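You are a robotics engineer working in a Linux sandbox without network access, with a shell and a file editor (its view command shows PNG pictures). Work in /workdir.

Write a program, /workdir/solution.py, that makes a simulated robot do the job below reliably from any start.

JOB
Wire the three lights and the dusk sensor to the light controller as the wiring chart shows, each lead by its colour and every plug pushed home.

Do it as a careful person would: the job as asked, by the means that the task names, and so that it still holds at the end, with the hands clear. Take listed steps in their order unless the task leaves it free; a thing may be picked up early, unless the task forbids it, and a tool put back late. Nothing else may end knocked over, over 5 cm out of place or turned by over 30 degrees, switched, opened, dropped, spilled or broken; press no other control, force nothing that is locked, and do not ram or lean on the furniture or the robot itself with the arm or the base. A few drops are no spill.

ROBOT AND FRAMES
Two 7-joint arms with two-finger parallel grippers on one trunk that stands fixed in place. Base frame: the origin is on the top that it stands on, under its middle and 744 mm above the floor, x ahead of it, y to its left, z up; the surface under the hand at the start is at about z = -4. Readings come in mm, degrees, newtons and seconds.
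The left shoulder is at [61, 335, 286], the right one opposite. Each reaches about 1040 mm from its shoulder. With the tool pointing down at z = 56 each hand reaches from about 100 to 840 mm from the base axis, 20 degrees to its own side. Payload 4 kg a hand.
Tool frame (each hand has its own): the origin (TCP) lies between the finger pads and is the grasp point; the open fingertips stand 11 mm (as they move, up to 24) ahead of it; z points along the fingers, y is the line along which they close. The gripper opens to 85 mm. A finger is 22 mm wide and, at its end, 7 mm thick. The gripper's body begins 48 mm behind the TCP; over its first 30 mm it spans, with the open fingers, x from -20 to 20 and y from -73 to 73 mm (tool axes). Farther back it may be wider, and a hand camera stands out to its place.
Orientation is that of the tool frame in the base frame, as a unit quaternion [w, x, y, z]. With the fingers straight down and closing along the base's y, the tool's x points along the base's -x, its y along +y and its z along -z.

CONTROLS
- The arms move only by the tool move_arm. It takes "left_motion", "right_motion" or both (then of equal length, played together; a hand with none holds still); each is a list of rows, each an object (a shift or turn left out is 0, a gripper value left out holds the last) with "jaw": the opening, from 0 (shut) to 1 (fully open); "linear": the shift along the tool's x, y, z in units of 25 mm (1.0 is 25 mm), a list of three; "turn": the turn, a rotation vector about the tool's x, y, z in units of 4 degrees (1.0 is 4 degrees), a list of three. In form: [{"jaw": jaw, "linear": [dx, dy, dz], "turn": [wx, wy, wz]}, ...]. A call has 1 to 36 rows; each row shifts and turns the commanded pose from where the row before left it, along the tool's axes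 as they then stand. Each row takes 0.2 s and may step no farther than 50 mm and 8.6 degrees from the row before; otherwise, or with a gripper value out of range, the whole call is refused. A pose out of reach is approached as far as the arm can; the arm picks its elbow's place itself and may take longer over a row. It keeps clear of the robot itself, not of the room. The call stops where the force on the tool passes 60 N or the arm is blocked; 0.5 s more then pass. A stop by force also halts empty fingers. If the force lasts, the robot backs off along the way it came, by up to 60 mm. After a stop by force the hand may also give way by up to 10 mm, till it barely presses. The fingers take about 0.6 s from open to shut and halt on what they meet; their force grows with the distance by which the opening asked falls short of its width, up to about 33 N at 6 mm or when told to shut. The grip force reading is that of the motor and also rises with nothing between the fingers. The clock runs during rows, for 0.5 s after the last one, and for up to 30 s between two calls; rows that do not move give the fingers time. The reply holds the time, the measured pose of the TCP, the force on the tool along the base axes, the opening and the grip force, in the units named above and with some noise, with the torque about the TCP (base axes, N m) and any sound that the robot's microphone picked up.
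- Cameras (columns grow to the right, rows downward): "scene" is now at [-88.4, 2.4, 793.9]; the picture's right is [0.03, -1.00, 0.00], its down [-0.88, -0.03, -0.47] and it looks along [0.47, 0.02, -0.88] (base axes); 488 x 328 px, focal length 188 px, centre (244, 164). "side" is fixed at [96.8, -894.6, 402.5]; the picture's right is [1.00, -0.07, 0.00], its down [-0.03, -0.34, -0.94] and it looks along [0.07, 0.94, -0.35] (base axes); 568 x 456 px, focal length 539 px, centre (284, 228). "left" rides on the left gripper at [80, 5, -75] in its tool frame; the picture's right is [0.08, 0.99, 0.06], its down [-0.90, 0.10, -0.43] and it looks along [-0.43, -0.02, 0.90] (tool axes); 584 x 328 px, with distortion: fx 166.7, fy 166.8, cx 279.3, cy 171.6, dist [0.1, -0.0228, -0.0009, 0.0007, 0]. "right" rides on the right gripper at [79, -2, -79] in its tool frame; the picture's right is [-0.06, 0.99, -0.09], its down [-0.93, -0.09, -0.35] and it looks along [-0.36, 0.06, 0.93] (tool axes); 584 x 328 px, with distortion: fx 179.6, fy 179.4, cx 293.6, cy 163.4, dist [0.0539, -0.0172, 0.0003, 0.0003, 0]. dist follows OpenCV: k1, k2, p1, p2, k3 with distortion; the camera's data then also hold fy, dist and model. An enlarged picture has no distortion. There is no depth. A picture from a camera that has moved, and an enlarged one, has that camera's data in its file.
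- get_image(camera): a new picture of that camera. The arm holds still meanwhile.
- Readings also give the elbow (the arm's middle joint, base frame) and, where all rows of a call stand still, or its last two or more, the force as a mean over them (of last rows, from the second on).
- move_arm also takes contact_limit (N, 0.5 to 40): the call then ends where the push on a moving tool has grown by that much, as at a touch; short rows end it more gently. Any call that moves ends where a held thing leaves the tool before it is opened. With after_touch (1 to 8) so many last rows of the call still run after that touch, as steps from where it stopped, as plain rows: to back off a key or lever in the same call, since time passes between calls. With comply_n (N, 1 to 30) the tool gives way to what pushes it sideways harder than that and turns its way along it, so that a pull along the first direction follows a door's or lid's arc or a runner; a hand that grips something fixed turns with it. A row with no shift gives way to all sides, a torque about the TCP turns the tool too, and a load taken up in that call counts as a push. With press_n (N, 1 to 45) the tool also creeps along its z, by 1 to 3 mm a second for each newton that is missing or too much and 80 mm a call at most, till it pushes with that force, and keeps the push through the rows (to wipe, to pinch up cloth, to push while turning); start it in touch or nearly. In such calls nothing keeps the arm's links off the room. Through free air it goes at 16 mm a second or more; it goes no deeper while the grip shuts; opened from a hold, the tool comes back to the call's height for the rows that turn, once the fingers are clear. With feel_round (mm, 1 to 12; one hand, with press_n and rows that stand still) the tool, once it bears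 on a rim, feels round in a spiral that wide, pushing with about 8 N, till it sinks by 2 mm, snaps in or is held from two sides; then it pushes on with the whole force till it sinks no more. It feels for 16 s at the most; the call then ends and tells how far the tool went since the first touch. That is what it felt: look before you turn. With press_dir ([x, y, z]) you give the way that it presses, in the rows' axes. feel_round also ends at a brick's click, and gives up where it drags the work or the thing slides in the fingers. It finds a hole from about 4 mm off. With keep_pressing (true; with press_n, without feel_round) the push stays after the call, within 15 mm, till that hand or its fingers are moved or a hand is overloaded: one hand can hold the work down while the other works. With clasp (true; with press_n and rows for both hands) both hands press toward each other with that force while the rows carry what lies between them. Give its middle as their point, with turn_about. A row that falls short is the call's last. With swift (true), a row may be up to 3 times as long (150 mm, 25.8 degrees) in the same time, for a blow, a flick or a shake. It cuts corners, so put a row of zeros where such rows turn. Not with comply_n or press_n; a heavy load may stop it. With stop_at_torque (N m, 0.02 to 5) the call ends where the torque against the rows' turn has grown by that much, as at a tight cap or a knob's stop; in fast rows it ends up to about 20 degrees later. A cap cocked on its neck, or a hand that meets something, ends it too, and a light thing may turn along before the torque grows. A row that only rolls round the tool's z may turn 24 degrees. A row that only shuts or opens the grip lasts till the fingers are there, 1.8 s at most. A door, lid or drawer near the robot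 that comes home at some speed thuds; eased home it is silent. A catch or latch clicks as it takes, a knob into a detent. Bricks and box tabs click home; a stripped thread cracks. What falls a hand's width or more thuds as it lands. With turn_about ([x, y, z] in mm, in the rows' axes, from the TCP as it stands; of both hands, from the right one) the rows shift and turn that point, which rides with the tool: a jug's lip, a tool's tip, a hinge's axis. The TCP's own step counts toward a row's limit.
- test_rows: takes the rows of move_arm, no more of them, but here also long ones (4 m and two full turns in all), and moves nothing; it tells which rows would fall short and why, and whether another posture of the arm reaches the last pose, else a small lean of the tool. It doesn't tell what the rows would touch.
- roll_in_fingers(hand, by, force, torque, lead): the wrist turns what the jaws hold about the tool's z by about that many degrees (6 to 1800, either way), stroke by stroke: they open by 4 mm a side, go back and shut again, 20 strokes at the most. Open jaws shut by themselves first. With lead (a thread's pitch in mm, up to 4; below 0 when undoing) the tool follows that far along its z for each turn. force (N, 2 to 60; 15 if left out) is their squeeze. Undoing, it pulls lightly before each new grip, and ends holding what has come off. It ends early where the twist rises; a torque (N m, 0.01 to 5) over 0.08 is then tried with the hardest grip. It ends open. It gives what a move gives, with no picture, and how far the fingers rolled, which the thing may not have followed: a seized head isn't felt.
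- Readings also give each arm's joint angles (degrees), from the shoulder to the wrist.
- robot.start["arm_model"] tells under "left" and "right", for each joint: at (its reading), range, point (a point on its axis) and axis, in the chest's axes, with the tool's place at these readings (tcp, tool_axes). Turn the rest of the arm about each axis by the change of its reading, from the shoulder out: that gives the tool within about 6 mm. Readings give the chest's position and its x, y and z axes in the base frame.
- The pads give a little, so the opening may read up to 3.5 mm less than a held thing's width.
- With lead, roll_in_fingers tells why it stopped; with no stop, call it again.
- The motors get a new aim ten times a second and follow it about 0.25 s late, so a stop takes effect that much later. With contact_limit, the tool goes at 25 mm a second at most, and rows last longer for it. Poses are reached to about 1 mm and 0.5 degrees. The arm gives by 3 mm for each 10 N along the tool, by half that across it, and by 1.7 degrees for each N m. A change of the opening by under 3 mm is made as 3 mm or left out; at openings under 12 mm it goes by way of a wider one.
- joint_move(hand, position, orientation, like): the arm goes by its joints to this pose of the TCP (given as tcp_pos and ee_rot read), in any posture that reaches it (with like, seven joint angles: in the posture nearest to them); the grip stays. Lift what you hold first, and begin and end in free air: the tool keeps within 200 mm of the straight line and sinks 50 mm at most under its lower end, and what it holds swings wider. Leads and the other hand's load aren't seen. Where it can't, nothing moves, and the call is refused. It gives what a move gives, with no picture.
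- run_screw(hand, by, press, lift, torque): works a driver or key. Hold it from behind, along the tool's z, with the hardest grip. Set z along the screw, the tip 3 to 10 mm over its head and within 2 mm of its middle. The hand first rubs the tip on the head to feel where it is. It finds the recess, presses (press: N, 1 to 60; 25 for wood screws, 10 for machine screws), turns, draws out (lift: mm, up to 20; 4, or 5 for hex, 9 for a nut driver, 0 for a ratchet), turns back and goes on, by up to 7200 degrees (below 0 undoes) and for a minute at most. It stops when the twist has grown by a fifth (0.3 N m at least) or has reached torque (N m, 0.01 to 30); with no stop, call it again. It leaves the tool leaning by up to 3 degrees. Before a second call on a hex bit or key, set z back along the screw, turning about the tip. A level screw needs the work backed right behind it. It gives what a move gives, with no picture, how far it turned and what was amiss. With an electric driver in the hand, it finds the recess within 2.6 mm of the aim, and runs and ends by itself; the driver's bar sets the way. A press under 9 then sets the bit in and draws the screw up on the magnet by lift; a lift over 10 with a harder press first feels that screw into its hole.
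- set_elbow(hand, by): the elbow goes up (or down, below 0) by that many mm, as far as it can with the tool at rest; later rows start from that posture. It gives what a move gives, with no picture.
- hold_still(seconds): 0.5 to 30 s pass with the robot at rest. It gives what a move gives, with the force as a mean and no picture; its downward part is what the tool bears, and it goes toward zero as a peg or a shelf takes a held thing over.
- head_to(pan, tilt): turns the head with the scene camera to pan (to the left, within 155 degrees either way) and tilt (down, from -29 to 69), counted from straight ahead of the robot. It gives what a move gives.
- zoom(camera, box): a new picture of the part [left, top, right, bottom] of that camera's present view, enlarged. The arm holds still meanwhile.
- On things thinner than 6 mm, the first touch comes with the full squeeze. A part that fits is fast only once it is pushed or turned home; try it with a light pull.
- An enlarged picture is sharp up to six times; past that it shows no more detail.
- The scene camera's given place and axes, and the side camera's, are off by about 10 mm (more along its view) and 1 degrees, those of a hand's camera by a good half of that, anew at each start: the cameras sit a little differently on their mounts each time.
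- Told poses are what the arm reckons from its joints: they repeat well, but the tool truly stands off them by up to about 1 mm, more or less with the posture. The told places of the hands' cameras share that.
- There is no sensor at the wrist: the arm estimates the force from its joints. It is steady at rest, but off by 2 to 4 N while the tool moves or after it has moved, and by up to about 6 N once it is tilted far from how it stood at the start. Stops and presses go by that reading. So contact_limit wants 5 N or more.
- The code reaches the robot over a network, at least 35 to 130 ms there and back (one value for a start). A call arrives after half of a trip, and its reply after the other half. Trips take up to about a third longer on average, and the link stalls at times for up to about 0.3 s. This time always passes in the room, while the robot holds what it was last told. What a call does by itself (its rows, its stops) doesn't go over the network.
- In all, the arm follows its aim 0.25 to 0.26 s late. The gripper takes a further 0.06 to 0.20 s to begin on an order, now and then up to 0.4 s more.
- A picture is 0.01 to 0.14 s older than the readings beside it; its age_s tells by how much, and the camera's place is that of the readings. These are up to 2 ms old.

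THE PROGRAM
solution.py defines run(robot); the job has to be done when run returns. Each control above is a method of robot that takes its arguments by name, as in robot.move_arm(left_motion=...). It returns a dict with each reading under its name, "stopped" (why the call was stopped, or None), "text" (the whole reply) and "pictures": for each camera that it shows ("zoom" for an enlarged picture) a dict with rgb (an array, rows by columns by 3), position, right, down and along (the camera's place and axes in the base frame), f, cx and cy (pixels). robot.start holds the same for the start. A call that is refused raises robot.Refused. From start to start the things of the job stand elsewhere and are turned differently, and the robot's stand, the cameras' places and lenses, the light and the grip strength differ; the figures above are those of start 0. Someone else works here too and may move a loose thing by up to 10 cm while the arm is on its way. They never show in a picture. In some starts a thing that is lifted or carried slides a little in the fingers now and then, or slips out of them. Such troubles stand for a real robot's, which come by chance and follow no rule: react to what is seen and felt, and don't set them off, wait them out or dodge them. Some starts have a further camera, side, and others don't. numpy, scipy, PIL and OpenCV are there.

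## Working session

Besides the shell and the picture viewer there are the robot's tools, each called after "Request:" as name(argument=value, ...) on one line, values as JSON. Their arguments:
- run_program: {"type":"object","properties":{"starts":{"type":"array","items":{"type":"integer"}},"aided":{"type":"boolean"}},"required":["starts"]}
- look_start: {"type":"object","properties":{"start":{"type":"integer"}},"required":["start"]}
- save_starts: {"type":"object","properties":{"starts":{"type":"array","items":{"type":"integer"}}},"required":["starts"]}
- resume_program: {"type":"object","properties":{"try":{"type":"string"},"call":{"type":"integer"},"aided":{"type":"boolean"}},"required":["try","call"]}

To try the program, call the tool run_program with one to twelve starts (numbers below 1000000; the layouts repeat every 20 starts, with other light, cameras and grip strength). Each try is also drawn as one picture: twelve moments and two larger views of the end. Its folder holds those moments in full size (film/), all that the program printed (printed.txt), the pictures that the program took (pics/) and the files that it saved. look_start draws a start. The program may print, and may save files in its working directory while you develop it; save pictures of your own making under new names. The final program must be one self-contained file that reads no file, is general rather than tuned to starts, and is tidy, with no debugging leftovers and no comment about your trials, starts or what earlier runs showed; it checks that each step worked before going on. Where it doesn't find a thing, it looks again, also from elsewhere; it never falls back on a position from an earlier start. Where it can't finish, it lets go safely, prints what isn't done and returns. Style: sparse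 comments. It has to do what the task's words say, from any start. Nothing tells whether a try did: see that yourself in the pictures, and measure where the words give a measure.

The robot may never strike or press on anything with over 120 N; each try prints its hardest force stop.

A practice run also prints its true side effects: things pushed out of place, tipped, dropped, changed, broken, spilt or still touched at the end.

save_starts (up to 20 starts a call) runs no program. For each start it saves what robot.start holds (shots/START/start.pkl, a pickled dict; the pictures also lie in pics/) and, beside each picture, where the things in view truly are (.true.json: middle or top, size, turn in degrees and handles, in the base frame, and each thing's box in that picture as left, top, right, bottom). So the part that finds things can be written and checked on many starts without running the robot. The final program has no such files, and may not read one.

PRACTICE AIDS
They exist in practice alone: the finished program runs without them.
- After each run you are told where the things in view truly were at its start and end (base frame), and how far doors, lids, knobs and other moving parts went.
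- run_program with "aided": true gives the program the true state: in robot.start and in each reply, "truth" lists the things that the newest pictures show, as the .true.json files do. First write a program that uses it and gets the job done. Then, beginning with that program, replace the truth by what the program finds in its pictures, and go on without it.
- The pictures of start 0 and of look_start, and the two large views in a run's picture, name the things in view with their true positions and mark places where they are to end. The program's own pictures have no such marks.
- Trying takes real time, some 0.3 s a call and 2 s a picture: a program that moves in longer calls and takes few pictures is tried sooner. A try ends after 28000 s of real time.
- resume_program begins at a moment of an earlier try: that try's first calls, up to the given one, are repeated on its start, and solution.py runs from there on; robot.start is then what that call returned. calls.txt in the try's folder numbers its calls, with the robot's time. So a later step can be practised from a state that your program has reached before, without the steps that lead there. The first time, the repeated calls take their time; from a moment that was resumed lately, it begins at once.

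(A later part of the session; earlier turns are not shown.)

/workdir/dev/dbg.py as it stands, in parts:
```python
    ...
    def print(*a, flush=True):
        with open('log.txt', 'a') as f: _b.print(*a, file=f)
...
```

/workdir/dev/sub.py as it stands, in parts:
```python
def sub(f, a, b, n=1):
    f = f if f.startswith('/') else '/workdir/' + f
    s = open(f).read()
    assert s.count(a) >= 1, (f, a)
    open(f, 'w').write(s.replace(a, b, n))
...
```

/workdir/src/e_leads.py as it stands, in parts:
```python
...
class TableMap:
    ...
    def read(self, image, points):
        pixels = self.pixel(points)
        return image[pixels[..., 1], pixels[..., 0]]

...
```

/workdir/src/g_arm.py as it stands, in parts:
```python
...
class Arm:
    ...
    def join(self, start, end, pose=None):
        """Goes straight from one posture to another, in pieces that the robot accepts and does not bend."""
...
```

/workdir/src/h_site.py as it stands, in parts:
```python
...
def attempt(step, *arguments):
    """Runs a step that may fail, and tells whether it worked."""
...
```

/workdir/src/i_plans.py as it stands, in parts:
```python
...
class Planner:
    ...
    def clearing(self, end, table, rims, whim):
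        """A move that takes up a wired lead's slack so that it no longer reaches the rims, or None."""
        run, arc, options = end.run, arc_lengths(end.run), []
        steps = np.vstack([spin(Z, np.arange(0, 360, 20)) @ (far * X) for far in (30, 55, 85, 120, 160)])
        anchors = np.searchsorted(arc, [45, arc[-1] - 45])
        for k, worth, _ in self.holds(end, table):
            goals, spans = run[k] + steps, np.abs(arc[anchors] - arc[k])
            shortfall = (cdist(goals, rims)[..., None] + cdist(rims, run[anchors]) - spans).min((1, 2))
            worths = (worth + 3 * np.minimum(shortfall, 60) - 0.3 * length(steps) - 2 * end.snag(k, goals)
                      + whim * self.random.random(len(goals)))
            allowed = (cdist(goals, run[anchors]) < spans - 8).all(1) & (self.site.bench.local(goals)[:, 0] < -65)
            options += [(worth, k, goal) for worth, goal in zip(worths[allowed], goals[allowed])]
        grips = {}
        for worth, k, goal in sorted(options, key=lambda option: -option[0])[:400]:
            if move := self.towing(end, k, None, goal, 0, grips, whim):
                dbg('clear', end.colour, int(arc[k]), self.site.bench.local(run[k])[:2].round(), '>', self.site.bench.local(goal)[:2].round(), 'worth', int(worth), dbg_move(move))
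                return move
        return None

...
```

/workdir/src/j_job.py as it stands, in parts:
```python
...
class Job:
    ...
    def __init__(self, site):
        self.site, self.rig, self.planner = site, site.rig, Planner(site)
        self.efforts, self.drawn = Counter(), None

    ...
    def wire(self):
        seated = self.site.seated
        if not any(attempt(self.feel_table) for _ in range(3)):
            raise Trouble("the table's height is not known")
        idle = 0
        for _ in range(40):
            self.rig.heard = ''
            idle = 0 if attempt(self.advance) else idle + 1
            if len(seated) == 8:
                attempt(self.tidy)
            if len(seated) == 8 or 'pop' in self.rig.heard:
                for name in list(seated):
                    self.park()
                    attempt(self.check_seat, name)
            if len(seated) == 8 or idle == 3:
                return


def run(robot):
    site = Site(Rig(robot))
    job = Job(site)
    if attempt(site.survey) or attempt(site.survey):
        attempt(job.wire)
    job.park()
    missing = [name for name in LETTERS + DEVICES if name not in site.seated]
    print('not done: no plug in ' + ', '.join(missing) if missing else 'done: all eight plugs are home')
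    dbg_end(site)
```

```bash
cd /workdir && cat src/a_base.py src/h_site.py && cat dev/sub.py dev/build.py dev/log.sh
```

```text
"""Wires three lights and a dusk sensor to their controller as the wiring chart shows."""
import itertools
from collections import Counter
from contextlib import suppress
from dataclasses import dataclass, replace

import cv2
import numpy as np
from scipy import ndimage
from scipy.optimize import least_squares, linear_sum_assignment
from scipy.sparse import coo_matrix
from scipy.sparse.csgraph import dijkstra
from scipy.spatial.distance import cdist
from scipy.spatial.transform import Rotation

HANDS = ('left', 'right')
CAMERAS = (*HANDS, 'scene')
COLOURS = ('red', 'blue', 'yellow', 'white')
LETTERS = ('A', 'B', 'C', 'D')
# Each device's height over its socket, and the spans of its lamp or dome: inward, to the left and up.
SHAPES = {'POST': (122, (2, 76), (-36, 36), (120, 176)), 'STEP': (100, (-7, 0), (-33, 33), (38, 90)),
          'SPOT': (45, (4, 72), (-32, 32), (40, 52)), 'SENSOR': (45, (11, 62), (-24, 24), (40, 78))}
DEVICES = tuple(SHAPES)
HUES = {'red': 0, 'yellow': 49, 'green': 160, 'blue': 221}
CHANNELS = {'red': (1, -1, 0), 'yellow': (0, 1, -1), 'blue': (-1, 0, 1), 'white': (0, 0, 1), 'black': (-0.5, 0, -0.5)}
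X, Y, Z = np.eye(3)
DOWN = np.diag([-1., 1, -1])


class Trouble(Exception):
    """A step did not work."""


class Refusal(Trouble):
    """The robot would not make a move."""


# ---------------------------------------------------------------- geometry

def unit(v):
    v = np.asarray(v, float)
    return v / np.maximum(np.linalg.norm(v, axis=-1, keepdims=True), 1e-9)


def length(v):
    return np.linalg.norm(v, axis=-1)


def spin(axis, degrees):
    """Rotation matrices about one axis, for any array of angles."""
    x, y, z = unit(axis)
    k = np.array([[0, -z, y], [z, 0, -x], [-y, x, 0]])
    a = np.radians(np.asarray(degrees, float))[..., None, None]
    return np.eye(3) + np.sin(a) * k + (1 - np.cos(a)) * (k @ k)


def apply(R, v):
    return np.einsum('...ij,...j->...i', R, v)


def compose(outer, inner):
    return outer[0] + outer[1] @ inner[0], outer[1] @ inner[1]


def inverse(pose):
    return -pose[1].T @ pose[0], pose[1].T


def wrap(degrees):
    return (degrees + 180) % 360 - 180


def heading(v):
    return np.degrees(np.arctan2(v[1], v[0]))


def grid(origin, across, down, columns, rows):
    return origin + np.asarray(columns)[None, :, None] * across + np.asarray(rows)[:, None, None] * down


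def around(point, radius):
    return point + radius * np.vstack([np.eye(3), -np.eye(3)])


def arc_lengths(line):
    return np.append(0, np.cumsum(length(np.diff(line, axis=0))))


def way_back(before, node):
    path = [node]
    while before[path[-1]] >= 0:
        path.append(before[path[-1]])
    return path
# ---------------------------------------------------------------- getting to know the bench

def attempt(step, *arguments):
    """Runs a step that may fail, and tells whether it worked."""
    try:
        step(*arguments)
    except Trouble as trouble:
        print(trouble)
        return False
    return True


class Site:
    """Finds the controller, the chart and the sockets."""

    def __init__(self, rig):
        self.rig = rig
        self.bench = self.chart = None
        self.sightings, self.sockets, self.surveyed = [], {}, False
        self.seated, self.width = {}, 16.3

    def survey(self):
        rig = self.rig
        if not attempt(self.find_controller):
            for arm in rig.arms.values():
                arm.slide(arm.foot + 310 * unit((arm.pose[0] - arm.foot) * [1, 1, 0]) + 520 * Z)
            rig.turn_head(300 * X)
            self.find_controller()
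        self.furnish()
        for arm in rig.arms.values():
            attempt(arm.park)
        if not any(attempt(self.read_chart, left) for left in (0, 200, -200)):
            raise Trouble('the chart was not read')
        rig.turn_head(self.bench.at(-100))
        self.find_sockets()

    def find_controller(self):
        rig = self.rig
        for share in itertools.product((0.5, 0.35, 0.65), repeat=2):
            strips = controller_strips(rig.enlarge('scene', share * rig.head.size, 2.8))
            if strips:
                strips = controller_strips(rig.enlarge('scene', rig.head.project(strips[0][1]), 3))
            dbg('strips', strips[:1])
            if strips and strips[0][0] < 1.3:
                _, middle, along = strips[0]
                inward = np.cross(Z, along) * np.sign(np.cross(Z, along) @ middle)
                self.bench = Frame(middle * [1, 1, 0] - 42 * inward + rig.table * Z, inward)
                return
        raise Trouble('the controller is not in view')

    def furnish(self):
        """Sets up what the arms keep clear of: the fittings, the zone behind them and the walls."""
        bench = self.bench
        boxes = [bench.box((start, 500), (-700, 700), (0, top)) for start, top in [(115, 130), (160, 210), (230, 310), (375, 2000)]]
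        boxes += [bench.box((-900, 500), (645, 800), (0, 2000)), bench.box((-900, -720), (-1200, 800), (0, 2000))]
        if self.surveyed:
            boxes.append(bench.box((0, 100), (-120, 120), (0, bench.local(self.sockets['A'].origin)[2] + 45)))
            for name, (top, *lamp) in SHAPES.items():
                socket = self.sockets[name]
                _, left, up = bench.local(socket.origin)
                boxes += [socket.box((0, 82), (-40, 40), (-up, top)), socket.box(*lamp), bench.box((-22, 0), (left - 12, left + 12), (0, 6))]
            boxes += [self.sockets[name].box((-46, 0), (-10, 10), (-10, 10)) for name in self.seated]
        else:
            boxes += [bench.box((-30, 115), span, (0, top)) for span, top in [((-440, -140), 215), ((-140, 140), 100), ((140, 440), 215)]]
        self.rig.room = Space(self.rig.stand.balls, self.rig.stand.boxes + boxes)

    def wrap_length(self, run):
        """How much cord from the run's start has to be drawn out from behind a post."""
        inward, left, _ = np.moveaxis((run[:, None] - self.rig.posts) @ self.bench.axes.T, -1, 0)
        behind = (inward[1:] < 0) & (left[1:] * left[:-1] <= 0)
        return arc_lengths(run)[1:][behind[:, behind.sum(0) % 2 == 1].any(1)].max(initial=0)

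    def overhang(self, places):
        """How far places lie within the strip along the table's edges."""
        inward, left, _ = np.moveaxis(self.bench.local(places), -1, 0)
        return np.maximum(np.maximum(-inward - 280, np.abs(left) - 520), 0)

    def read_chart(self, left):
        rig = self.rig
        rig.turn_head(self.bench.at(200, left, 100))
        wide = rig.look('scene', self.bench.corners((200, 330), (-380, 300), (60, 290)))
        bands = green_bands(wide, 250, 5)
        if not bands:
            raise Trouble('the chart is not in view')
        title = Frame(bands[0][1], self.bench.inward)
        half = bands[0][3] / 2 + 30
        self.chart = read_chart(rig.look('scene', title.at([30, 30, -130, -130], [-half, half] * 2, [30, 30, -230, -230])), title.inward)
        print('chart:', self.chart)

    def sight(self, camera, left, names):
        front = Frame(self.bench.at(0, left, 40), self.bench.inward)
        view = self.rig.look(camera, front.corners((-15, 15), (-120, 120), (-25, 50)))
        seen = sight_sockets(self.rig.true(view), front, 145, names)
        dbg('sight', camera, left, [name for name, _ in seen])
        if seen:
            self.sightings += [Sighting(name, view, hole) for name, hole in seen]
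            self.rig.errors, front, holes, self.sightings = adjust(self.sightings, self.bench)
            self.sockets = {name: Frame(hole, front.inward) for name, hole in holes.items()}
            middle = front.local(holes['A'] / 2 + holes['D'] / 2)[1] if {'A', 'D'} <= set(holes) else 0
            self.bench = Frame(front.at(0, middle), front.inward)
            self.furnish()

    def visit(self, arm, left, names, bearing, distance):
        points, outward = self.bench.at(-32, left + np.array([-60, 0, 60]), 70), -self.bench.inward
        arm.view_from(points, points[1] + distance * spin(Z, bearing) @ unit(Z + outward), outward)
        self.sight(arm.hand, left, names)

    def sure(self):
        """Whether each socket was seen twice and each hand's camera has seen enough to be set right."""
        names, cameras = [s.name for s in self.sightings], [s.view.camera for s in self.sightings]
        return min(map(names.count, LETTERS + DEVICES)) >= 2 and min(map(cameras.count, HANDS)) >= 6

    def find_sockets(self):
        stations = [(260, DEVICES), (0, LETTERS), (-260, DEVICES)]
        for station in stations:
            self.sight('scene', *station)
        for bearing, (side, hand) in itertools.product((25, -10, 45), zip((1, -1), HANDS)):
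            if self.sure():
                break
            arm = self.rig.arms[hand]
            for k, turn, distance in [(0, -side, 240), (1, 0, 320), (1, side, 180), (1, -side, 145), (2, -side, 210)]:
                attempt(self.visit, arm, *stations[::side][k], turn * bearing, distance)
            attempt(arm.park)
        if len(self.sockets) < 8:
            raise Trouble('not all sockets were found')
        self.surveyed = True
        self.furnish()
        dbg_sockets(self)
def sub(f, a, b, n=1):
    f = f if f.startswith('/') else '/workdir/' + f
    s = open(f).read()
    assert s.count(a) >= 1, (f, a)
    open(f, 'w').write(s.replace(a, b, n))
def between(f,a,b,new):
    s=open(f).read(); i=s.index(a); j=s.index(b,i) if b else len(s); open(f,'w').write(s[:i]+new+s[j:])
A,B,C,D,E,F,G,H,I,J=sorted(__import__('glob').glob('/workdir/src/*.py'))
import glob, re, sys
final = 'final' in sys.argv
parts = [open(f).read().strip('\n') for f in sorted(glob.glob('/workdir/src/*.py'))]
text = '\n\n\n'.join(parts) + '\n'
if final:
    text = ''.join(l for l in text.splitlines(True) if not re.match(r'\s*dbg', l))
    assert 'dbg' not in text
else:
    text += '\n\n' + open('/workdir/dev/dbg.py').read()
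    for extra in sys.argv[1:]: text += '\n' + open(extra).read()
compile(text, 'solution.py', 'exec')
open('/workdir/solution.py', 'w').write(text)
print(len(text.splitlines()), 'lines')
#!/bin/bash
# compact view of a try's log
grep -v -e ' words ' -e 'None \[.stops so far[^]]*\]' -e ' sight ' -e ' strips ' -e '^chart' -e "{'A'" -e '   push ' -e '> move_arm stopped.*force on the tool changed' -e '> joint_move' -e '   hover .*score \(0.[89]\|1\)' -e '   held .*score \(0.[89]\|1\)' -e '   grip ' -e ' try .* draw [lr]' -e 'heard: snap' -e ' ends ' -e ' bench ' -e '   rank ' -e '   hole 0.[6-9]' -e ' resync ' -e ' is in ' -e 'beside [01]' -e ' refused ' -e '   seat .*score \(0.[6-9]\|1\)' -e 'cord grip [123]' -e ' table ' -e 'pushed .* snap 1' -e 'hop off.*\[[- ]*[0-2]\.[0-9 ] *-*[0-2]\.[0-9 ] *-*[0-2]\.[0-9 ]*\]$' -e '^done' /workdir/runs/$1/log.txt | sed -e 's/ [0-9]*s\]/]/' -e 's/\. / /g' -e 's/\.\]/]/g' -e 's/  */ /g' -e 's/\[ /[/g' -e 's/; the commanded pose.*//' -e 's/stopped[a-z 0-9]*([a-z]* hand)://' -e 's/the force on the tool changed by as much as was asked/touch/' -e 's/ r-*0 c/ c/' -e 's/ swing / s/' -e 's/ worth / w/' -e 's/ n[0-9]* h[45][0-9] [0-9]*$//' | cut -c1-${2:-150} | uniq
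```

```bash
cd /workdir && cat dev/dbg.py; df -h /workdir | tail -1; du -sh runs
```

```text
import pickle as _pickle, time as _time
np.set_printoptions(precision=1, suppress=True, linewidth=200)
_N = [0]
np.seterr(over='ignore')
_T0 = _time.time()
def dbg(*a):
    print(f'[{_time.time()-_T0:.0f}]', *[np.round(x, 2) if isinstance(x, (float, np.floating)) else x for x in a], flush=True)
def dbg_image(name, image):
    _N[0] += 1
    image = np.clip(np.asarray(image, float), 0, 255).astype('u1')
    cv2.imwrite(f'd{_N[0]:03d}_{name}.jpg', image[..., ::-1] if image.ndim == 3 else image)
def dbg_save(name, *things):
    _N[0] += 1
    def plain(t):
        if isinstance(t, (list, tuple)): return [plain(x) for x in t]
        if isinstance(t, dict): return {k: plain(x) for k, x in t.items()}
        if hasattr(t, '__dataclass_fields__'):
            d = {k: plain(getattr(t, k)) for k in t.__dataclass_fields__}
            if 'rgb' in d: d['rgb'] = np.clip(d['rgb'], 0, 255).astype('u1')
            return {'_cls': type(t).__name__, **d}
        return t
    _pickle.dump(plain(things), open(f'd{_CALLS[0]:04d}_{_N[0]:03d}_{name}.pkl', 'wb'))
_CALLS = [0]
_SIM = [0.0]
_TRUTH = {}
def dbg(*a):
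    print(f'[{_CALLS[0]} {_SIM[0]:.0f}s]', *[np.round(x, 2) if isinstance(x, (float, np.floating)) else x for x in a], flush=True)
def dbg_call(control, arguments, reply):
    _CALLS[0] += 1
    _SIM[0] = reply.get('time', _SIM[0])
    if reply.get('truth'): _TRUTH['now'] = reply['truth']
    extra = [l for l in reply['text'].split('\n') if l and not l.startswith(('time', 'left_', 'right_', 'chest', 'head', 'left joints', 'right joints'))]
    if control not in ('zoom', 'get_image') and (extra or reply['stopped']): dbg('  >', control, reply['stopped'], extra)
def dbg_hop(arm, q, p):
    if np.abs(arm.q - q).max() > 8 or length(arm.pose[0] - p) > 2: dbg('  hop off', arm.hand, q, arm.q, arm.pose[0] - p)
def dbg_marks(image, points, lines=()):
    image = np.ascontiguousarray(np.clip(image, 0, 255).astype('u1'))
    for p in points: cv2.circle(image, tuple(np.round(p).astype(int).tolist()), 16, (255, 0, 255), 1)
    for l in lines: cv2.polylines(image, [np.round(l).astype('i4')], False, (0, 255, 0), 1)
    return image
def dbg_image(name, image):
    _N[0] += 1
    image = np.clip(np.asarray(image, float), 0, 255).astype('u1')
    cv2.imwrite(f'd{_CALLS[0]:04d}_{_N[0]:03d}_{name}.jpg', image[..., ::-1] if image.ndim == 3 else image)
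def dbg_sockets(site):
    dbg('bench', site.bench.origin, heading(site.bench.inward), site.rig.errors)
    dbg({name: (site.bench.local(s.origin)[1:], ''.join(g.view.camera[0] for g in site.sightings if g.name == name)) for name, s in site.sockets.items()})
if '_f' not in globals():
    import builtins as _b
    def print(*a, flush=True):
        with open('log.txt', 'a') as f: _b.print(*a, file=f)
def dbg_found(plug, view):
    _TRUTH.setdefault('found', []).append((plug, filling(view, plug)))
def dbg_ease(arm, pose, q):
    drift = 0 if q is None else np.abs(arm.q - q).max()
    if drift > 22 or length(arm.pose[0] - pose[0]) > 3 or length(arm.force) > 8:
        dbg('  ease', arm.hand, 'off', arm.pose[0] - pose[0], angle_between(arm.pose[1], pose[1]), 'F', arm.force, 'q', arm.q, 'plan', q)
def dbg_true(plug):
    T = [t for t in _TRUTH.get('now') or [] if t['name'] == plug.colour + ' plug']
    if not T: return None
    t = min(T, key=lambda t: length(plug.middle - t['centre']))
    return plug.turn.T @ (plug.middle - t['centre']), round(t['size'][2] / 3.3, 1), t.get('tilt'), int(round(np.degrees(np.arccos(plug.pin[2]))))
def dbg_plug(name, view, plug, guess=None):
    im = np.ascontiguousarray(np.clip(view.rgb, 0, 255).astype('u1'))
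    eye = (plug.turn.T @ (view.position - plug.middle) / plug.width)[None]
    for outline in (body_outline, boot_outline):
        pts, _, w = outline(eye)
        for uv in view.project(plug.middle + pts[0][w[0] > 0] * plug.width @ plug.turn.T):
            cv2.circle(im, tuple(np.clip(uv, -99, 9999).round().astype(int).tolist()), 2, (0, 255, 0), -1)
    dbg_image(name, im)
    rel = () if guess is None else (guess.turn.T @ (plug.middle - guess.middle), Rotation.from_matrix(guess.turn.T @ plug.turn).as_rotvec(degrees=True))
    dbg(' ', name, plug.colour, 'score', plug.score, 'fill', filling(view, plug), 'w', plug.width, *rel, 'true', dbg_true(plug))
    dbg_save(name, view, plug, guess)
def dbg_state(job, table, ends):
    rig, site = job.rig, job.site
    dbg_map(table, table.plugs, [e.run for e in ends])
    dbg('ends', [(e.colour, e.socket, site.bench.local(e.run[0])[:2].round().tolist(), e.plug and round(float(e.plug.score), 2), int(e.wrapped)) for e in ends])
def dbg_map(m, plugs=(), routes=(), name='map'):
    im = np.ascontiguousarray(np.clip(m.rgb, 0, 255).astype('u1'))
    im[~m.seen] = (70, 40, 70)
    im[m.cords['white']] = (160, 255, 255)
    for r in routes: cv2.polylines(im, [m.pixel(r).astype('i4')], False, (0, 120, 0), 1)
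    for p in plugs:
        c = p.middle + np.array([[1, .5, 0], [1.6, 0, 0], [1, -.5, 0], [-1, -.5, 0], [-1, .5, 0]]) * p.width @ p.turn.T
        cv2.polylines(im, [m.pixel(c).astype('i4')], True, (255, 0, 255), 1)
        cv2.putText(im, f'{p.colour[0]}{p.score:.2f}', tuple((m.pixel(p.middle) + [-15, 28]).tolist()), 0, 0.5, (0, 0, 0), 1)
    dbg_image(name, im)
def dbg_move(m):
    if not m: return '-'
    R = m.grip[1]; roll = compose(m.poses[-1], inverse(m.grip))[1]
    return f"{m.arm.hand[0]} t{np.degrees(np.arcsin(R[0,2])):.0f}{'F' if R[1,1]<0 else ''} l{np.degrees(np.arcsin(R[2,1]*np.sign(R[1,1]))):.0f} r{np.degrees(np.arcsin(roll[2,1])):.0f} c{m.cost:.0f} n{len(m.poses)} h{max(p[2] for p, _ in m.poses[1:-1]):.0f}"
def dbg_views(job, views, blinds):
    rig, site = job.rig, job.site
    if '_f' in globals(): return
    if 'saved' not in _TRUTH:
        _TRUTH['saved'] = 1
        dbg_save('site', site.bench, site.sockets, rig.errors, views, {k: v for k, v in rig.state.items() if k != 'pictures'},
                 {**rig.robot.start, 'pictures': {k: v for k, v in rig.robot.start['pictures'].items() if k != 'side'}}, _TRUTH.get('now'))
    else:
        dbg_save('views', views, blinds, site.seated, rig.table, {k: v for k, v in rig.state.items() if k != 'pictures'}, rig.head)
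def dbg_end(site):
    import builtins
    site.rig.look('scene', site.bench.corners((-250, 60), (-380, 380), (0, 60)))
    builtins.print('SEATED', len(site.seated), 'calls', _CALLS[0])
/dev/vda        252G  7.7G   74G  10% /
6.2G	runs
```

```bash
cd /workdir && cat > /tmp/e.py <<'EOF'
exec(open('/workdir/dev/sub.py').read())
sub(I, "< spans - 8).all(1)", "< spans - 28).all(1)")
sub(J, "self.efforts, self.drawn = Counter(), None", "self.efforts, self.drawn, self.tidied = Counter(), None, False")
sub(J, "                attempt(self.tidy)\n", "                self.tidied = attempt(self.tidy)\n")
sub(J, """    print('not done: no plug in ' + ', '.join(missing) if missing else 'done: all eight plugs are home')
""", """    if missing:
        print('not done: no plug in', ', '.join(missing))
    else:
        print('done: all eight plugs are home' if job.tidied else 'not done: the leads are not all laid clear of the robot')
""")
EOF
python3 /tmp/e.py && python3 dev/build.py
```

```text
2164 lines
```

Request:
run_program(starts=[241,247,249,251,255,257,259,245,240,242,243,244])

```text
start 241: the program ran to its end; ended at 1421 s after 967 calls; force stops 1, the hardest at 64 N; side effects: none; picture: runs/024_start241/film.png
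truly, at the start (base frame, mm): red lead middle [279.0, 319.0, -1.0]; red plug middle [177.0, 565.0, 4.0], turned 31.0 degrees; red plug middle [272.0, 57.0, 4.0], turned -167.0 degrees; blue lead middle [122.0, 241.0, -1.0]; blue plug middle [126.0, 503.0, 4.0], turned -80.0 degrees; blue plug middle [68.0, -19.0, 4.0], turned -106.0 degrees; yellow lead middle [189.0, 139.0, -1.0]; yellow plug middle [172.0, 404.0, 4.0], turned -79.0 degrees; yellow plug middle [94.0, -80.0, 4.0], turned 178.0 degrees; white lead middle [250.0, 195.0, -1.0]; white plug middle [289.0, 409.0, 4.0], turned -48.0 degrees; white plug middle [203.0, -59.0, 4.0], turned 4.0 degrees; wiring chart middle [566.0, 160.0, 134.0], turned -93.0 degrees
truly, at the end (base frame, mm): red lead middle [201.0, 366.0, 13.0]; red plug middle [321.0, 376.0, 37.0], turned -98.0 degrees; red plug middle [310.0, 257.0, 37.0], turned -105.0 degrees; blue lead middle [193.0, 357.0, 13.0]; blue plug middle [334.0, 494.0, 37.0], turned -97.0 degrees; blue plug middle [304.0, 203.0, 38.0], turned -5.0 degrees; yellow lead middle [162.0, 15.0, 11.0]; yellow plug middle [299.0, 149.0, 38.0], turned 89.0 degrees; yellow plug middle [269.0, -143.0, 37.0], turned 92.0 degrees; white lead middle [150.0, 48.0, 12.0]; white plug middle [293.0, 95.0, 37.0], turned 64.0 degrees; white plug middle [281.0, -23.0, 37.0], turned -175.0 degrees
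SEATED 8 calls 967

start 247: the program ran to its end; ended at 1452 s after 1125 calls; force stops 0; side effects: none; picture: runs/024_start247/film.png
truly, at the start (base frame, mm): red lead middle [308.0, 285.0, 0.0]; red plug middle [518.0, 452.0, 5.0], turned -108.0 degrees; red plug middle [83.0, 158.0, 5.0], turned 52.0 degrees; blue lead middle [244.0, 355.0, -1.0]; blue plug middle [325.0, 589.0, 5.0], turned -113.0 degrees; blue plug middle [27.0, 232.0, 5.0], turned -134.0 degrees; yellow lead middle [333.0, 378.0, -1.0]; yellow plug middle [467.0, 610.0, 5.0], turned -102.0 degrees; yellow plug middle [143.0, 190.0, 5.0], turned -166.0 degrees; white lead middle [305.0, 216.0, -1.0]; white plug middle [484.0, 403.0, 5.0], turned -135.0 degrees; white plug middle [117.0, 58.0, 5.0], turned -141.0 degrees; wiring chart middle [466.0, -28.0, 135.0], turned -136.0 degrees
truly, at the end (base frame, mm): red lead middle [328.0, 397.0, 12.0]; red plug middle [471.0, 347.0, 38.0], turned -22.0 degrees; red plug middle [391.0, 258.0, 38.0], turned 124.0 degrees; blue lead middle [309.0, 393.0, 7.0]; blue plug middle [551.0, 436.0, 39.0], turned 119.0 degrees; blue plug middle [72.0, 257.0, 5.0], turned 123.0 degrees; yellow lead middle [141.0, 108.0, 34.0]; yellow plug middle [319.0, 178.0, 39.0], turned 51.0 degrees; yellow plug middle [124.0, -40.0, 38.0], turned 50.0 degrees; white lead middle [140.0, 180.0, 25.0]; white plug middle [283.0, 137.0, 38.0], turned 48.0 degrees; white plug middle [204.0, 49.0, 38.0], turned -143.0 degrees
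SEATED 7 calls 1125

start 249: the program ran to its end; ended at 1297 s after 936 calls; force stops 0; side effects: dl blue lead is still touched; picture: runs/024_start249/film.png
truly, at the start (base frame, mm): red lead middle [226.0, 241.0, 1.0]; red plug middle [169.0, 508.0, 6.0], turned -75.0 degrees; red plug middle [282.0, -26.0, 6.0], turned -80.0 degrees; blue lead middle [66.0, -6.0, 1.0]; blue plug middle [24.0, 252.0, 6.0], turned -79.0 degrees; blue plug middle [105.0, -250.0, 6.0], turned -77.0 degrees; yellow lead middle [193.0, 237.0, 2.0]; yellow plug middle [268.0, 481.0, 7.0], turned 160.0 degrees; yellow plug middle [180.0, -34.0, 6.0], turned -27.0 degrees; white lead middle [216.0, 132.0, 2.0]; white plug middle [266.0, 391.0, 8.0], turned 93.0 degrees; white plug middle [229.0, -139.0, 6.0], turned -54.0 degrees; wiring chart middle [546.0, 141.0, 135.0], turned -80.0 degrees; lamp carton middle [587.0, 618.0, 43.0], turned -92.0 degrees
truly, at the end (base frame, mm): red lead middle [158.0, 181.0, 12.0]; red plug middle [278.0, 295.0, 39.0], turned 95.0 degrees; red plug middle [284.0, 175.0, 39.0], turned 98.0 degrees; blue lead middle [164.0, 294.0, 19.0]; blue plug middle [271.0, 416.0, 39.0], turned -88.0 degrees; blue plug middle [288.0, 123.0, 38.0], turned -88.0 degrees; yellow lead middle [180.0, -68.0, 14.0]; yellow plug middle [291.0, 69.0, 38.0], turned 77.0 degrees; yellow plug middle [307.0, -224.0, 39.0], turned 155.0 degrees; white lead middle [159.0, -62.0, 12.0]; white plug middle [294.0, 17.0, 38.0], turned 16.0 degrees; white plug middle [301.0, -104.0, 39.0], turned 158.0 degrees
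SEATED 8 calls 935

start 251: the program ran to its end; ended at 1322 s after 888 calls; force stops 0; side effects: none; picture: runs/024_start251/film.png
truly, at the start (base frame, mm): red lead middle [273.0, -59.0, -5.0]; red plug middle [228.0, 204.0, 0.0], turned -70.0 degrees; red plug middle [298.0, -324.0, 0.0], turned 119.0 degrees; blue lead middle [123.0, -304.0, -5.0]; blue plug middle [67.0, -44.0, 0.0], turned -90.0 degrees; blue plug middle [163.0, -567.0, 0.0], turned -54.0 degrees; yellow lead middle [164.0, -109.0, -5.0]; yellow plug middle [123.0, 131.0, 0.0], turned -75.0 degrees; yellow plug middle [163.0, -374.0, 0.0], turned -93.0 degrees; white lead middle [180.0, -184.0, -5.0]; white plug middle [201.0, 79.0, 0.0], turned -101.0 degrees; white plug middle [212.0, -450.0, 0.0], turned -71.0 degrees; wiring chart middle [543.0, -114.0, 117.0], turned -87.0 degrees; tie carton middle [638.0, -666.0, 57.0], turned 154.0 degrees
truly, at the end (base frame, mm): red lead middle [176.0, -98.0, 10.0]; red plug middle [285.0, 33.0, 31.0], turned 22.0 degrees; red plug middle [298.0, -89.0, 31.0], turned -86.0 degrees; blue lead middle [167.0, -16.0, 7.0]; blue plug middle [272.0, 153.0, 31.0], turned 93.0 degrees; blue plug middle [304.0, -140.0, 31.0], turned 95.0 degrees; yellow lead middle [201.0, -348.0, 13.0]; yellow plug middle [309.0, -191.0, 32.0], turned -169.0 degrees; yellow plug middle [341.0, -483.0, 31.0], turned 98.0 degrees; white lead middle [214.0, -242.0, 15.0]; white plug middle [314.0, -241.0, 32.0], turned -100.0 degrees; white plug middle [328.0, -364.0, 31.0], turned 98.0 degrees
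SEATED 8 calls 888

start 255: the program ran to its end; ended at 1054 s after 722 calls; force stops 0; side effects: none; picture: runs/024_start255/film.png
truly, at the start (base frame, mm): red lead middle [395.0, 318.0, 2.0]; red plug middle [565.0, 524.0, 6.0], turned -83.0 degrees; red plug middle [229.0, 106.0, 6.0], turned -117.0 degrees; blue lead middle [134.0, 171.0, 1.0]; blue plug middle [320.0, 353.0, 6.0], turned -155.0 degrees; blue plug middle [-110.0, 84.0, 6.0], turned -93.0 degrees; yellow lead middle [280.0, 247.0, 2.0]; yellow plug middle [446.0, 455.0, 6.0], turned -55.0 degrees; yellow plug middle [66.0, 84.0, 6.0], turned 176.0 degrees; white lead middle [337.0, 252.0, 1.0]; white plug middle [533.0, 442.0, 6.0], turned -138.0 degrees; white plug middle [141.0, 63.0, 6.0], turned -130.0 degrees; wiring chart middle [463.0, -40.0, 132.0], turned -141.0 degrees
truly, at the end (base frame, mm): red lead middle [446.0, 355.0, 16.0]; red plug middle [484.0, 303.0, 37.0], turned 53.0 degrees; red plug middle [395.0, 216.0, 37.0], turned 44.0 degrees; blue lead middle [366.0, 331.0, 17.0]; blue plug middle [568.0, 387.0, 37.0], turned -128.0 degrees; blue plug middle [358.0, 181.0, 37.0], turned -120.0 degrees; yellow lead middle [212.0, 148.0, 19.0]; yellow plug middle [340.0, 329.0, 16.0], turned -170.0 degrees; yellow plug middle [113.0, -60.0, 36.0], turned 45.0 degrees; white lead middle [204.0, 192.0, 31.0]; white plug middle [287.0, 110.0, 37.0], turned -136.0 degrees; white plug middle [198.0, 23.0, 37.0], turned 43.0 degrees
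SEATED 7 calls 722

start 257: the program ran to its end; ended at 3153 s after 1803 calls; force stops 0; side effects: dl red lead is still touched; picture: runs/024_start257/film.png
truly, at the start (base frame, mm): red lead middle [158.0, -101.0, 3.0]; red plug middle [192.0, 167.0, 7.0], turned -75.0 degrees; red plug middle [128.0, -371.0, 7.0], turned -170.0 degrees; blue lead middle [9.0, -295.0, 2.0]; blue plug middle [111.0, -72.0, 7.0], turned -133.0 degrees; blue plug middle [80.0, -520.0, 7.0], turned -49.0 degrees; yellow lead middle [185.0, -42.0, 2.0]; yellow plug middle [159.0, 230.0, 7.0], turned -25.0 degrees; yellow plug middle [177.0, -309.0, 9.0], turned 166.0 degrees; white lead middle [160.0, -182.0, 2.0]; white plug middle [130.0, 89.0, 7.0], turned 143.0 degrees; white plug middle [180.0, -453.0, 7.0], turned -126.0 degrees; wiring chart middle [502.0, -221.0, 125.0], turned -92.0 degrees
truly, at the end (base frame, mm): red lead middle [-13.0, -33.0, 13.0]; red plug middle [228.0, 30.0, 38.0], turned -89.0 degrees; red plug middle [-140.0, -59.0, -139.0], turned 151.0 degrees; blue lead middle [157.0, -15.0, 14.0]; blue plug middle [230.0, 150.0, 38.0], turned 80.0 degrees; blue plug middle [226.0, -144.0, 37.0], turned 97.0 degrees; yellow lead middle [116.0, -34.0, 7.0]; yellow plug middle [139.0, -131.0, 7.0], turned 91.0 degrees; yellow plug middle [127.0, -105.0, 7.0], turned -85.0 degrees; white lead middle [120.0, -231.0, 20.0]; white plug middle [224.0, -245.0, 38.0], turned 88.0 degrees; white plug middle [221.0, -369.0, 38.0], turned 89.0 degrees
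SEATED 5 calls 1801

start 259: the program ran to its end; ended at 1407 s after 831 calls; force stops 0; side effects: none; picture: runs/024_start259/film.png
truly, at the start (base frame, mm): red lead middle [254.0, 62.0, 3.0]; red plug middle [278.0, 335.0, 7.0], turned -89.0 degrees; red plug middle [201.0, -204.0, 8.0], turned -101.0 degrees; blue lead middle [132.0, 19.0, 2.0]; blue plug middle [151.0, 282.0, 7.0], turned -66.0 degrees; blue plug middle [112.0, -245.0, 7.0], turned -107.0 degrees; yellow lead middle [176.0, 21.0, 2.0]; yellow plug middle [179.0, 287.0, 7.0], turned -76.0 degrees; yellow plug middle [180.0, -243.0, 7.0], turned -130.0 degrees; white lead middle [232.0, -122.0, 2.0]; white plug middle [238.0, 152.0, 7.0], turned -101.0 degrees; white plug middle [215.0, -395.0, 7.0], turned -92.0 degrees; wiring chart middle [564.0, 18.0, 135.0], turned -89.0 degrees; tie carton middle [619.0, -573.0, 23.0], turned -118.0 degrees
truly, at the end (base frame, mm): red lead middle [267.0, 140.0, 16.0]; red plug middle [320.0, 170.0, 41.0], turned 94.0 degrees; red plug middle [319.0, 51.0, 40.0], turned 174.0 degrees; blue lead middle [204.0, 163.0, 19.0]; blue plug middle [321.0, 290.0, 40.0], turned 89.0 degrees; blue plug middle [319.0, -3.0, 41.0], turned 88.0 degrees; yellow lead middle [191.0, -207.0, 15.0]; yellow plug middle [319.0, -57.0, 41.0], turned 136.0 degrees; yellow plug middle [317.0, -350.0, 40.0], turned 93.0 degrees; white lead middle [175.0, -172.0, 18.0]; white plug middle [318.0, -111.0, 40.0], turned -80.0 degrees; white plug middle [318.0, -230.0, 40.0], turned 100.0 degrees
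SEATED 8 calls 831

start 245: the program ran to its end; ended at 1282 s after 823 calls; force stops 0; side effects: none; picture: runs/024_start245/film.png
truly, at the start (base frame, mm): red lead middle [182.0, 65.0, -3.0]; red plug middle [150.0, 329.0, 2.0], turned -15.0 degrees; red plug middle [193.0, -187.0, 2.0], turned -40.0 degrees; blue lead middle [-50.0, 3.0, -4.0]; blue plug middle [33.0, 216.0, 2.0], turned -116.0 degrees; blue plug middle [11.0, -253.0, 2.0], turned -58.0 degrees; yellow lead middle [194.0, 170.0, -3.0]; yellow plug middle [249.0, 414.0, 2.0], turned -88.0 degrees; yellow plug middle [124.0, -80.0, 2.0], turned -157.0 degrees; white lead middle [239.0, -87.0, -3.0]; white plug middle [222.0, 177.0, 2.0], turned -86.0 degrees; white plug middle [274.0, -347.0, 2.0], turned -100.0 degrees; wiring chart middle [539.0, -111.0, 127.0], turned -89.0 degrees
truly, at the end (base frame, mm): red lead middle [217.0, 78.0, 12.0]; red plug middle [293.0, 210.0, 33.0], turned 77.0 degrees; red plug middle [287.0, 89.0, 34.0], turned -84.0 degrees; blue lead middle [264.0, 174.0, 12.0]; blue plug middle [298.0, 331.0, 33.0], turned 87.0 degrees; blue plug middle [287.0, 37.0, 34.0], turned -84.0 degrees; yellow lead middle [159.0, -137.0, 9.0]; yellow plug middle [285.0, -15.0, 33.0], turned 0.0 degrees; yellow plug middle [274.0, -308.0, 33.0], turned 88.0 degrees; white lead middle [157.0, -97.0, 11.0]; white plug middle [283.0, -67.0, 33.0], turned -77.0 degrees; white plug middle [279.0, -189.0, 33.0], turned 88.0 degrees
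SEATED 8 calls 823

start 240: the program ran to its end; ended at 1165 s after 742 calls; force stops 0; side effects: none; picture: runs/024_start240/film.png
truly, at the start (base frame, mm): red lead middle [292.0, 97.0, -1.0]; red plug middle [318.0, 360.0, 4.0], turned -84.0 degrees; red plug middle [275.0, -170.0, 4.0], turned -37.0 degrees; blue lead middle [200.0, -149.0, 0.0]; blue plug middle [273.0, 108.0, 4.0], turned -119.0 degrees; blue plug middle [176.0, -418.0, 4.0], turned -110.0 degrees; yellow lead middle [109.0, -29.0, -1.0]; yellow plug middle [55.0, 207.0, 4.0], turned -74.0 degrees; yellow plug middle [133.0, -288.0, 4.0], turned -106.0 degrees; white lead middle [234.0, -74.0, -1.0]; white plug middle [222.0, 199.0, 4.0], turned -89.0 degrees; white plug middle [246.0, -346.0, 4.0], turned -82.0 degrees; wiring chart middle [562.0, 34.0, 122.0], turned -85.0 degrees
truly, at the end (base frame, mm): red lead middle [176.0, 107.0, 9.0]; red plug middle [316.0, 165.0, 34.0], turned 84.0 degrees; red plug middle [319.0, 40.0, 34.0], turned -93.0 degrees; blue lead middle [201.0, 154.0, 11.0]; blue plug middle [312.0, 285.0, 34.0], turned 86.0 degrees; blue plug middle [320.0, -10.0, 34.0], turned 83.0 degrees; yellow lead middle [206.0, -191.0, 12.0]; yellow plug middle [321.0, -59.0, 34.0], turned -83.0 degrees; yellow plug middle [329.0, -355.0, 34.0], turned 92.0 degrees; white lead middle [189.0, -152.0, 11.0]; white plug middle [323.0, -109.0, 34.0], turned -66.0 degrees; white plug middle [326.0, -235.0, 34.0], turned 93.0 degrees
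SEATED 8 calls 742

start 242: the program ran to its end; ended at 1217 s after 751 calls; force stops 0; side effects: none; picture: runs/024_start242/film.png
truly, at the start (base frame, mm): red lead middle [318.0, 206.0, -2.0]; red plug middle [334.0, 477.0, 3.0], turned -89.0 degrees; red plug middle [234.0, -47.0, 4.0], turned -117.0 degrees; blue lead middle [148.0, 43.0, -2.0]; blue plug middle [132.0, 288.0, 3.0], turned -95.0 degrees; blue plug middle [104.0, -199.0, 3.0], turned -93.0 degrees; yellow lead middle [147.0, 114.0, -1.0]; yellow plug middle [168.0, 373.0, 3.0], turned -104.0 degrees; yellow plug middle [171.0, -133.0, 4.0], turned -48.0 degrees; white lead middle [255.0, 27.0, -1.0]; white plug middle [244.0, 288.0, 3.0], turned 173.0 degrees; white plug middle [281.0, -238.0, 3.0], turned -99.0 degrees; lamp carton middle [653.0, 651.0, 38.0], turned -144.0 degrees; wiring chart middle [603.0, 176.0, 126.0], turned -95.0 degrees
truly, at the end (base frame, mm): red lead middle [220.0, 253.0, 8.0]; red plug middle [348.0, 344.0, 38.0], turned 83.0 degrees; red plug middle [337.0, 229.0, 38.0], turned 159.0 degrees; blue lead middle [226.0, 348.0, 16.0]; blue plug middle [359.0, 464.0, 38.0], turned -96.0 degrees; blue plug middle [332.0, 173.0, 38.0], turned -95.0 degrees; yellow lead middle [187.0, -29.0, 17.0]; yellow plug middle [327.0, 117.0, 38.0], turned 86.0 degrees; yellow plug middle [302.0, -174.0, 38.0], turned 177.0 degrees; white lead middle [181.0, 28.0, 14.0]; white plug middle [322.0, 61.0, 38.0], turned 85.0 degrees; white plug middle [312.0, -54.0, 38.0], turned 91.0 degrees
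SEATED 8 calls 751

start 243: the program ran to its end; ended at 985 s after 679 calls; force stops 0; side effects: none; picture: runs/024_start243/film.png
truly, at the start (base frame, mm): red lead middle [172.0, 111.0, 0.0]; red plug middle [217.0, 343.0, 6.0], turned 139.0 degrees; red plug middle [157.0, -141.0, 5.0], turned 15.0 degrees; blue lead middle [226.0, 33.0, 2.0]; blue plug middle [133.0, 286.0, 5.0], turned -60.0 degrees; blue plug middle [299.0, -228.0, 5.0], turned -164.0 degrees; yellow lead middle [250.0, 79.0, 0.0]; yellow plug middle [258.0, 351.0, 5.0], turned -96.0 degrees; yellow plug middle [215.0, -191.0, 5.0], turned -101.0 degrees; white lead middle [225.0, -81.0, 1.0]; white plug middle [211.0, 192.0, 5.0], turned -87.0 degrees; white plug middle [241.0, -353.0, 5.0], turned -88.0 degrees; wiring chart middle [572.0, 46.0, 133.0], turned -86.0 degrees; tie carton middle [646.0, -487.0, 22.0], turned -54.0 degrees
truly, at the end (base frame, mm): red lead middle [177.0, 110.0, 9.0]; red plug middle [307.0, 178.0, 36.0], turned -80.0 degrees; red plug middle [316.0, 54.0, 36.0], turned 172.0 degrees; blue lead middle [208.0, 177.0, 14.0]; blue plug middle [298.0, 298.0, 36.0], turned 91.0 degrees; blue plug middle [319.0, 4.0, 36.0], turned 1.0 degrees; yellow lead middle [213.0, -217.0, 12.0]; yellow plug middle [323.0, -47.0, 36.0], turned 102.0 degrees; yellow plug middle [344.0, -341.0, 36.0], turned 93.0 degrees; white lead middle [211.0, -108.0, 11.0]; white plug middle [327.0, -97.0, 36.0], turned 38.0 degrees; white plug middle [335.0, -221.0, 35.0], turned -150.0 degrees
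SEATED 8 calls 679

start 244: the program ran to its end; ended at 1230 s after 861 calls; force stops 0; side effects: none; picture: runs/024_start244/film.png
truly, at the start (base frame, mm): red lead middle [271.0, 164.0, 0.0]; red plug middle [355.0, 425.0, 4.0], turned -111.0 degrees; red plug middle [160.0, -83.0, 4.0], turned -150.0 degrees; blue lead middle [106.0, -46.0, -1.0]; blue plug middle [161.0, 208.0, 4.0], turned -161.0 degrees; blue plug middle [171.0, -304.0, 4.0], turned -76.0 degrees; yellow lead middle [150.0, 81.0, 0.0]; yellow plug middle [157.0, 328.0, 4.0], turned -49.0 degrees; yellow plug middle [59.0, -170.0, 4.0], turned -123.0 degrees; white lead middle [267.0, 1.0, -1.0]; white plug middle [243.0, 272.0, 4.0], turned -78.0 degrees; white plug middle [240.0, -263.0, 4.0], turned 6.0 degrees; wiring chart middle [553.0, 33.0, 131.0], turned -96.0 degrees; lamp carton middle [625.0, 518.0, 41.0], turned -67.0 degrees
truly, at the end (base frame, mm): red lead middle [238.0, 126.0, 9.0]; red plug middle [317.0, 218.0, 38.0], turned 78.0 degrees; red plug middle [307.0, 101.0, 39.0], turned -18.0 degrees; blue lead middle [194.0, 191.0, 12.0]; blue plug middle [328.0, 337.0, 39.0], turned 85.0 degrees; blue plug middle [302.0, 46.0, 39.0], turned 26.0 degrees; yellow lead middle [158.0, -145.0, 13.0]; yellow plug middle [297.0, -9.0, 39.0], turned 89.0 degrees; yellow plug middle [272.0, -300.0, 38.0], turned 87.0 degrees; white lead middle [154.0, -132.0, 12.0]; white plug middle [292.0, -65.0, 38.0], turned 85.0 degrees; white plug middle [282.0, -181.0, 38.0], turned -105.0 degrees
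SEATED 8 calls 861
```

```bash
cd /workdir; bash dev/log.sh 024_start247 170
```

```text
the blue cord cannot be followed
[103] snag SPOT 0.0 True
[103] try white SPOT plug r t20F l-0 r5 c132 n15 h89
[127] hole 0.0 [-0 2.8 -2.1]
the blue cord cannot be followed
[171] snag D 0.0 False
[171] draw white D at 0 P [-42 273] > [-102 281] s0 w-3 to [-102 281] then 78 snag 0 l t0 l-24 c25 n7 h73 1
the white plug was not gripped well
the blue cord cannot be followed
[217] snag D 0.0 False
[217] draw white D at 187 C [-75 93] > [-182 -208] s0 w-8 to [-119 -32] then 45 snag 0 r t0 l0 c54 n12 h67 1
the red cord cannot be followed
[266] snag D 0.0 True
[266] try white D plug r t10 l0 c52 n11 h88
the red cord cannot be followed
[328] snag STEP 0.0 True
[328] try red STEP plug l t20 l0 c42 n11 h89
[400] snag A 336.43 True
[400] draw red A at 159 C [-119 -90] > [-74 74] s-17 w6 to [-122 -78] then 75 snag 0 r t0F l-0 c55 n9 h67 1
another cord lies against the red one
the blue cord cannot be followed
[446] snag A 0.0 True
[446] try red A plug r t10 l0 c75 n15 h89
the blue cord cannot be followed
[516] snag SENSOR 0.0 True
[516] try yellow SENSOR plug r t10 l-8 r-32 c124 n12 h78
[519] hover yellow score 0.66 fill 1.0 w 16.54 [-0.7 0.1 0.4] [-3.2 -1.4 2 ] true None
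[519] beside 2 0.0
a cord lies over the yellow plug
the blue cord cannot be followed
[546] snag SENSOR 0.0 False
[546] draw yellow SENSOR at 386 C [-151 231] > [-232 380] s8 w-85 to [-149 15] then 128 snag 0 l t0 l0 c18 n9 h67 1
[597] snag SENSOR 0.0 True
[597] try yellow SENSOR plug r t10 l-8 r-27 c163 n13 h81
[657] snag C 214.87 True
[657] draw yellow C at 208 C [-146 -33] > [-83 -264] s12 w18 to [-131 -62] then 38 snag 0 r t0 l-6 c27 n11 h69 1
[705] snag C 0.0 True
[705] try yellow C plug r t20 l0 r10 c48 n12 h89
[723] > move_arm None ['right hand out of reach, approached as far as the arm can: row 2 (row 2: the arm would meet the other arm; short by 5.0 mm and 2.0 degrees)']
[723] ease right off [-0.9 -4.1 18 ] 7.56 F [1.3 0 -0.8] q [83.2 56.6 3.9 70 29 66.5 40.1] plan None
the right hand is held back
[763] snag C 0.0 False
[763] draw yellow C at 86 C [-121 -153] > [-72 -251] s-5 w101 to [-103 -171] then 43 snag 0 r t0 l0 c21 n8 h67 1
the yellow cord is not where it was
[796] snag C 0.0 False
[796] draw yellow C at 127 C [-100 -189] > [-73 -243] s-1 w93 to [-127 -126] then 43 snag 0 r t0 l0 c14 n7 h67 1
the yellow cord is not where it was
[829] snag C 0.0 False
[829] draw yellow C at 0 P [-140 -72] > [-96 -31] s-45 w31 to [-96 -31] then 49 snag 0 r t0 l0 c49 n8 h67 1
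the blue cord cannot be followed
the left hand finds no place to look from
the right hand finds no place to look from
no hand can look there
the blue cord cannot be followed
[874] snag C 0.0 True
[874] try yellow C plug r t10F l-0 r15 c113 n23 h87
[906] held yellow score 0.51 fill 0.9 w 16.68 [0.4 -0.3 -0.2] [-1.3 -0.2 0.4] true None
[906] held yellow score 0.51 fill 1.0 w 16.72 [-0.3 -0.3 1.4] [-0.3 -14.8 0.4] true None
[912] pushed 14.17 short 10.21 snap 0 off [-1.3 -0.5]
[916] held yellow score 0.5 fill 0.87 w 16.69 [0 -0.1 0 ] [0.3 -0.1 0 ] true None
[916] held yellow score 0.51 fill 0.97 w 16.72 [-0.5 -0.2 1.4] [0.7 -13 0.1] true None
[919] > move_arm None ['the right tool went since the first touch: [0.3, -2.8, 2.7]']
[924] pushed 25.87 short 10.27 snap 0 off [-2.3 1.8]
[928] ease right off [3.8 -4.3 -1.2] 1.03 F [-0.6 -1.5 -0.3] q [96.9 52.4 40.7 91.3 -25.5 37.2 -96.2] plan None
[929] held yellow score 0.34 fill 0.6 w 16.67 [0.1 -0.2 -0.1] [-0.1 -0.1 0.2] true None
[929] held yellow score 0.4 fill 0.7 w 16.69 [-1.1 -0.1 1 ] [-0.2 -15.3 0.3] true None
[930] ease right off [3.3 -2.8 -3.5] 0.71 F [-1.5 2.7 -5.2] q [96.8 51.7 40.7 91.7 -25.4 37.3 -95.8] plan None
[932] > move_arm None ['the right tool went since the first touch: [0.2, -0.9, -9.6]']
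[939] pushed 32.13 short 10.03 snap 0 off [-1.9 -11 ]
the yellow plug does not go into C
the blue cord cannot be followed
[989] snag C 90.0 True
[989] try yellow C plug r t10 l0 r20 c102 n8 h85
the blue cord cannot be followed
[1047] snag POST 0.0 True
[1047] try blue POST plug l t25 l0 c48 n15 h98
the left hand finds no place to look from
the right hand finds no place to look from
no hand can look there
[1098] snag B 0.0 False
[1098] try blue B plug -
no move was found
the left hand finds no place to look from
the right hand finds no place to look from
no hand can look there
[1111] snag B 0.0 False
[1111] try blue B plug -
no move was found
the left hand finds no place to look from
the right hand finds no place to look from
no hand can look there
[1124] snag B 0.0 False
[1124] try blue B plug -
no move was found
not done: no plug in B
```

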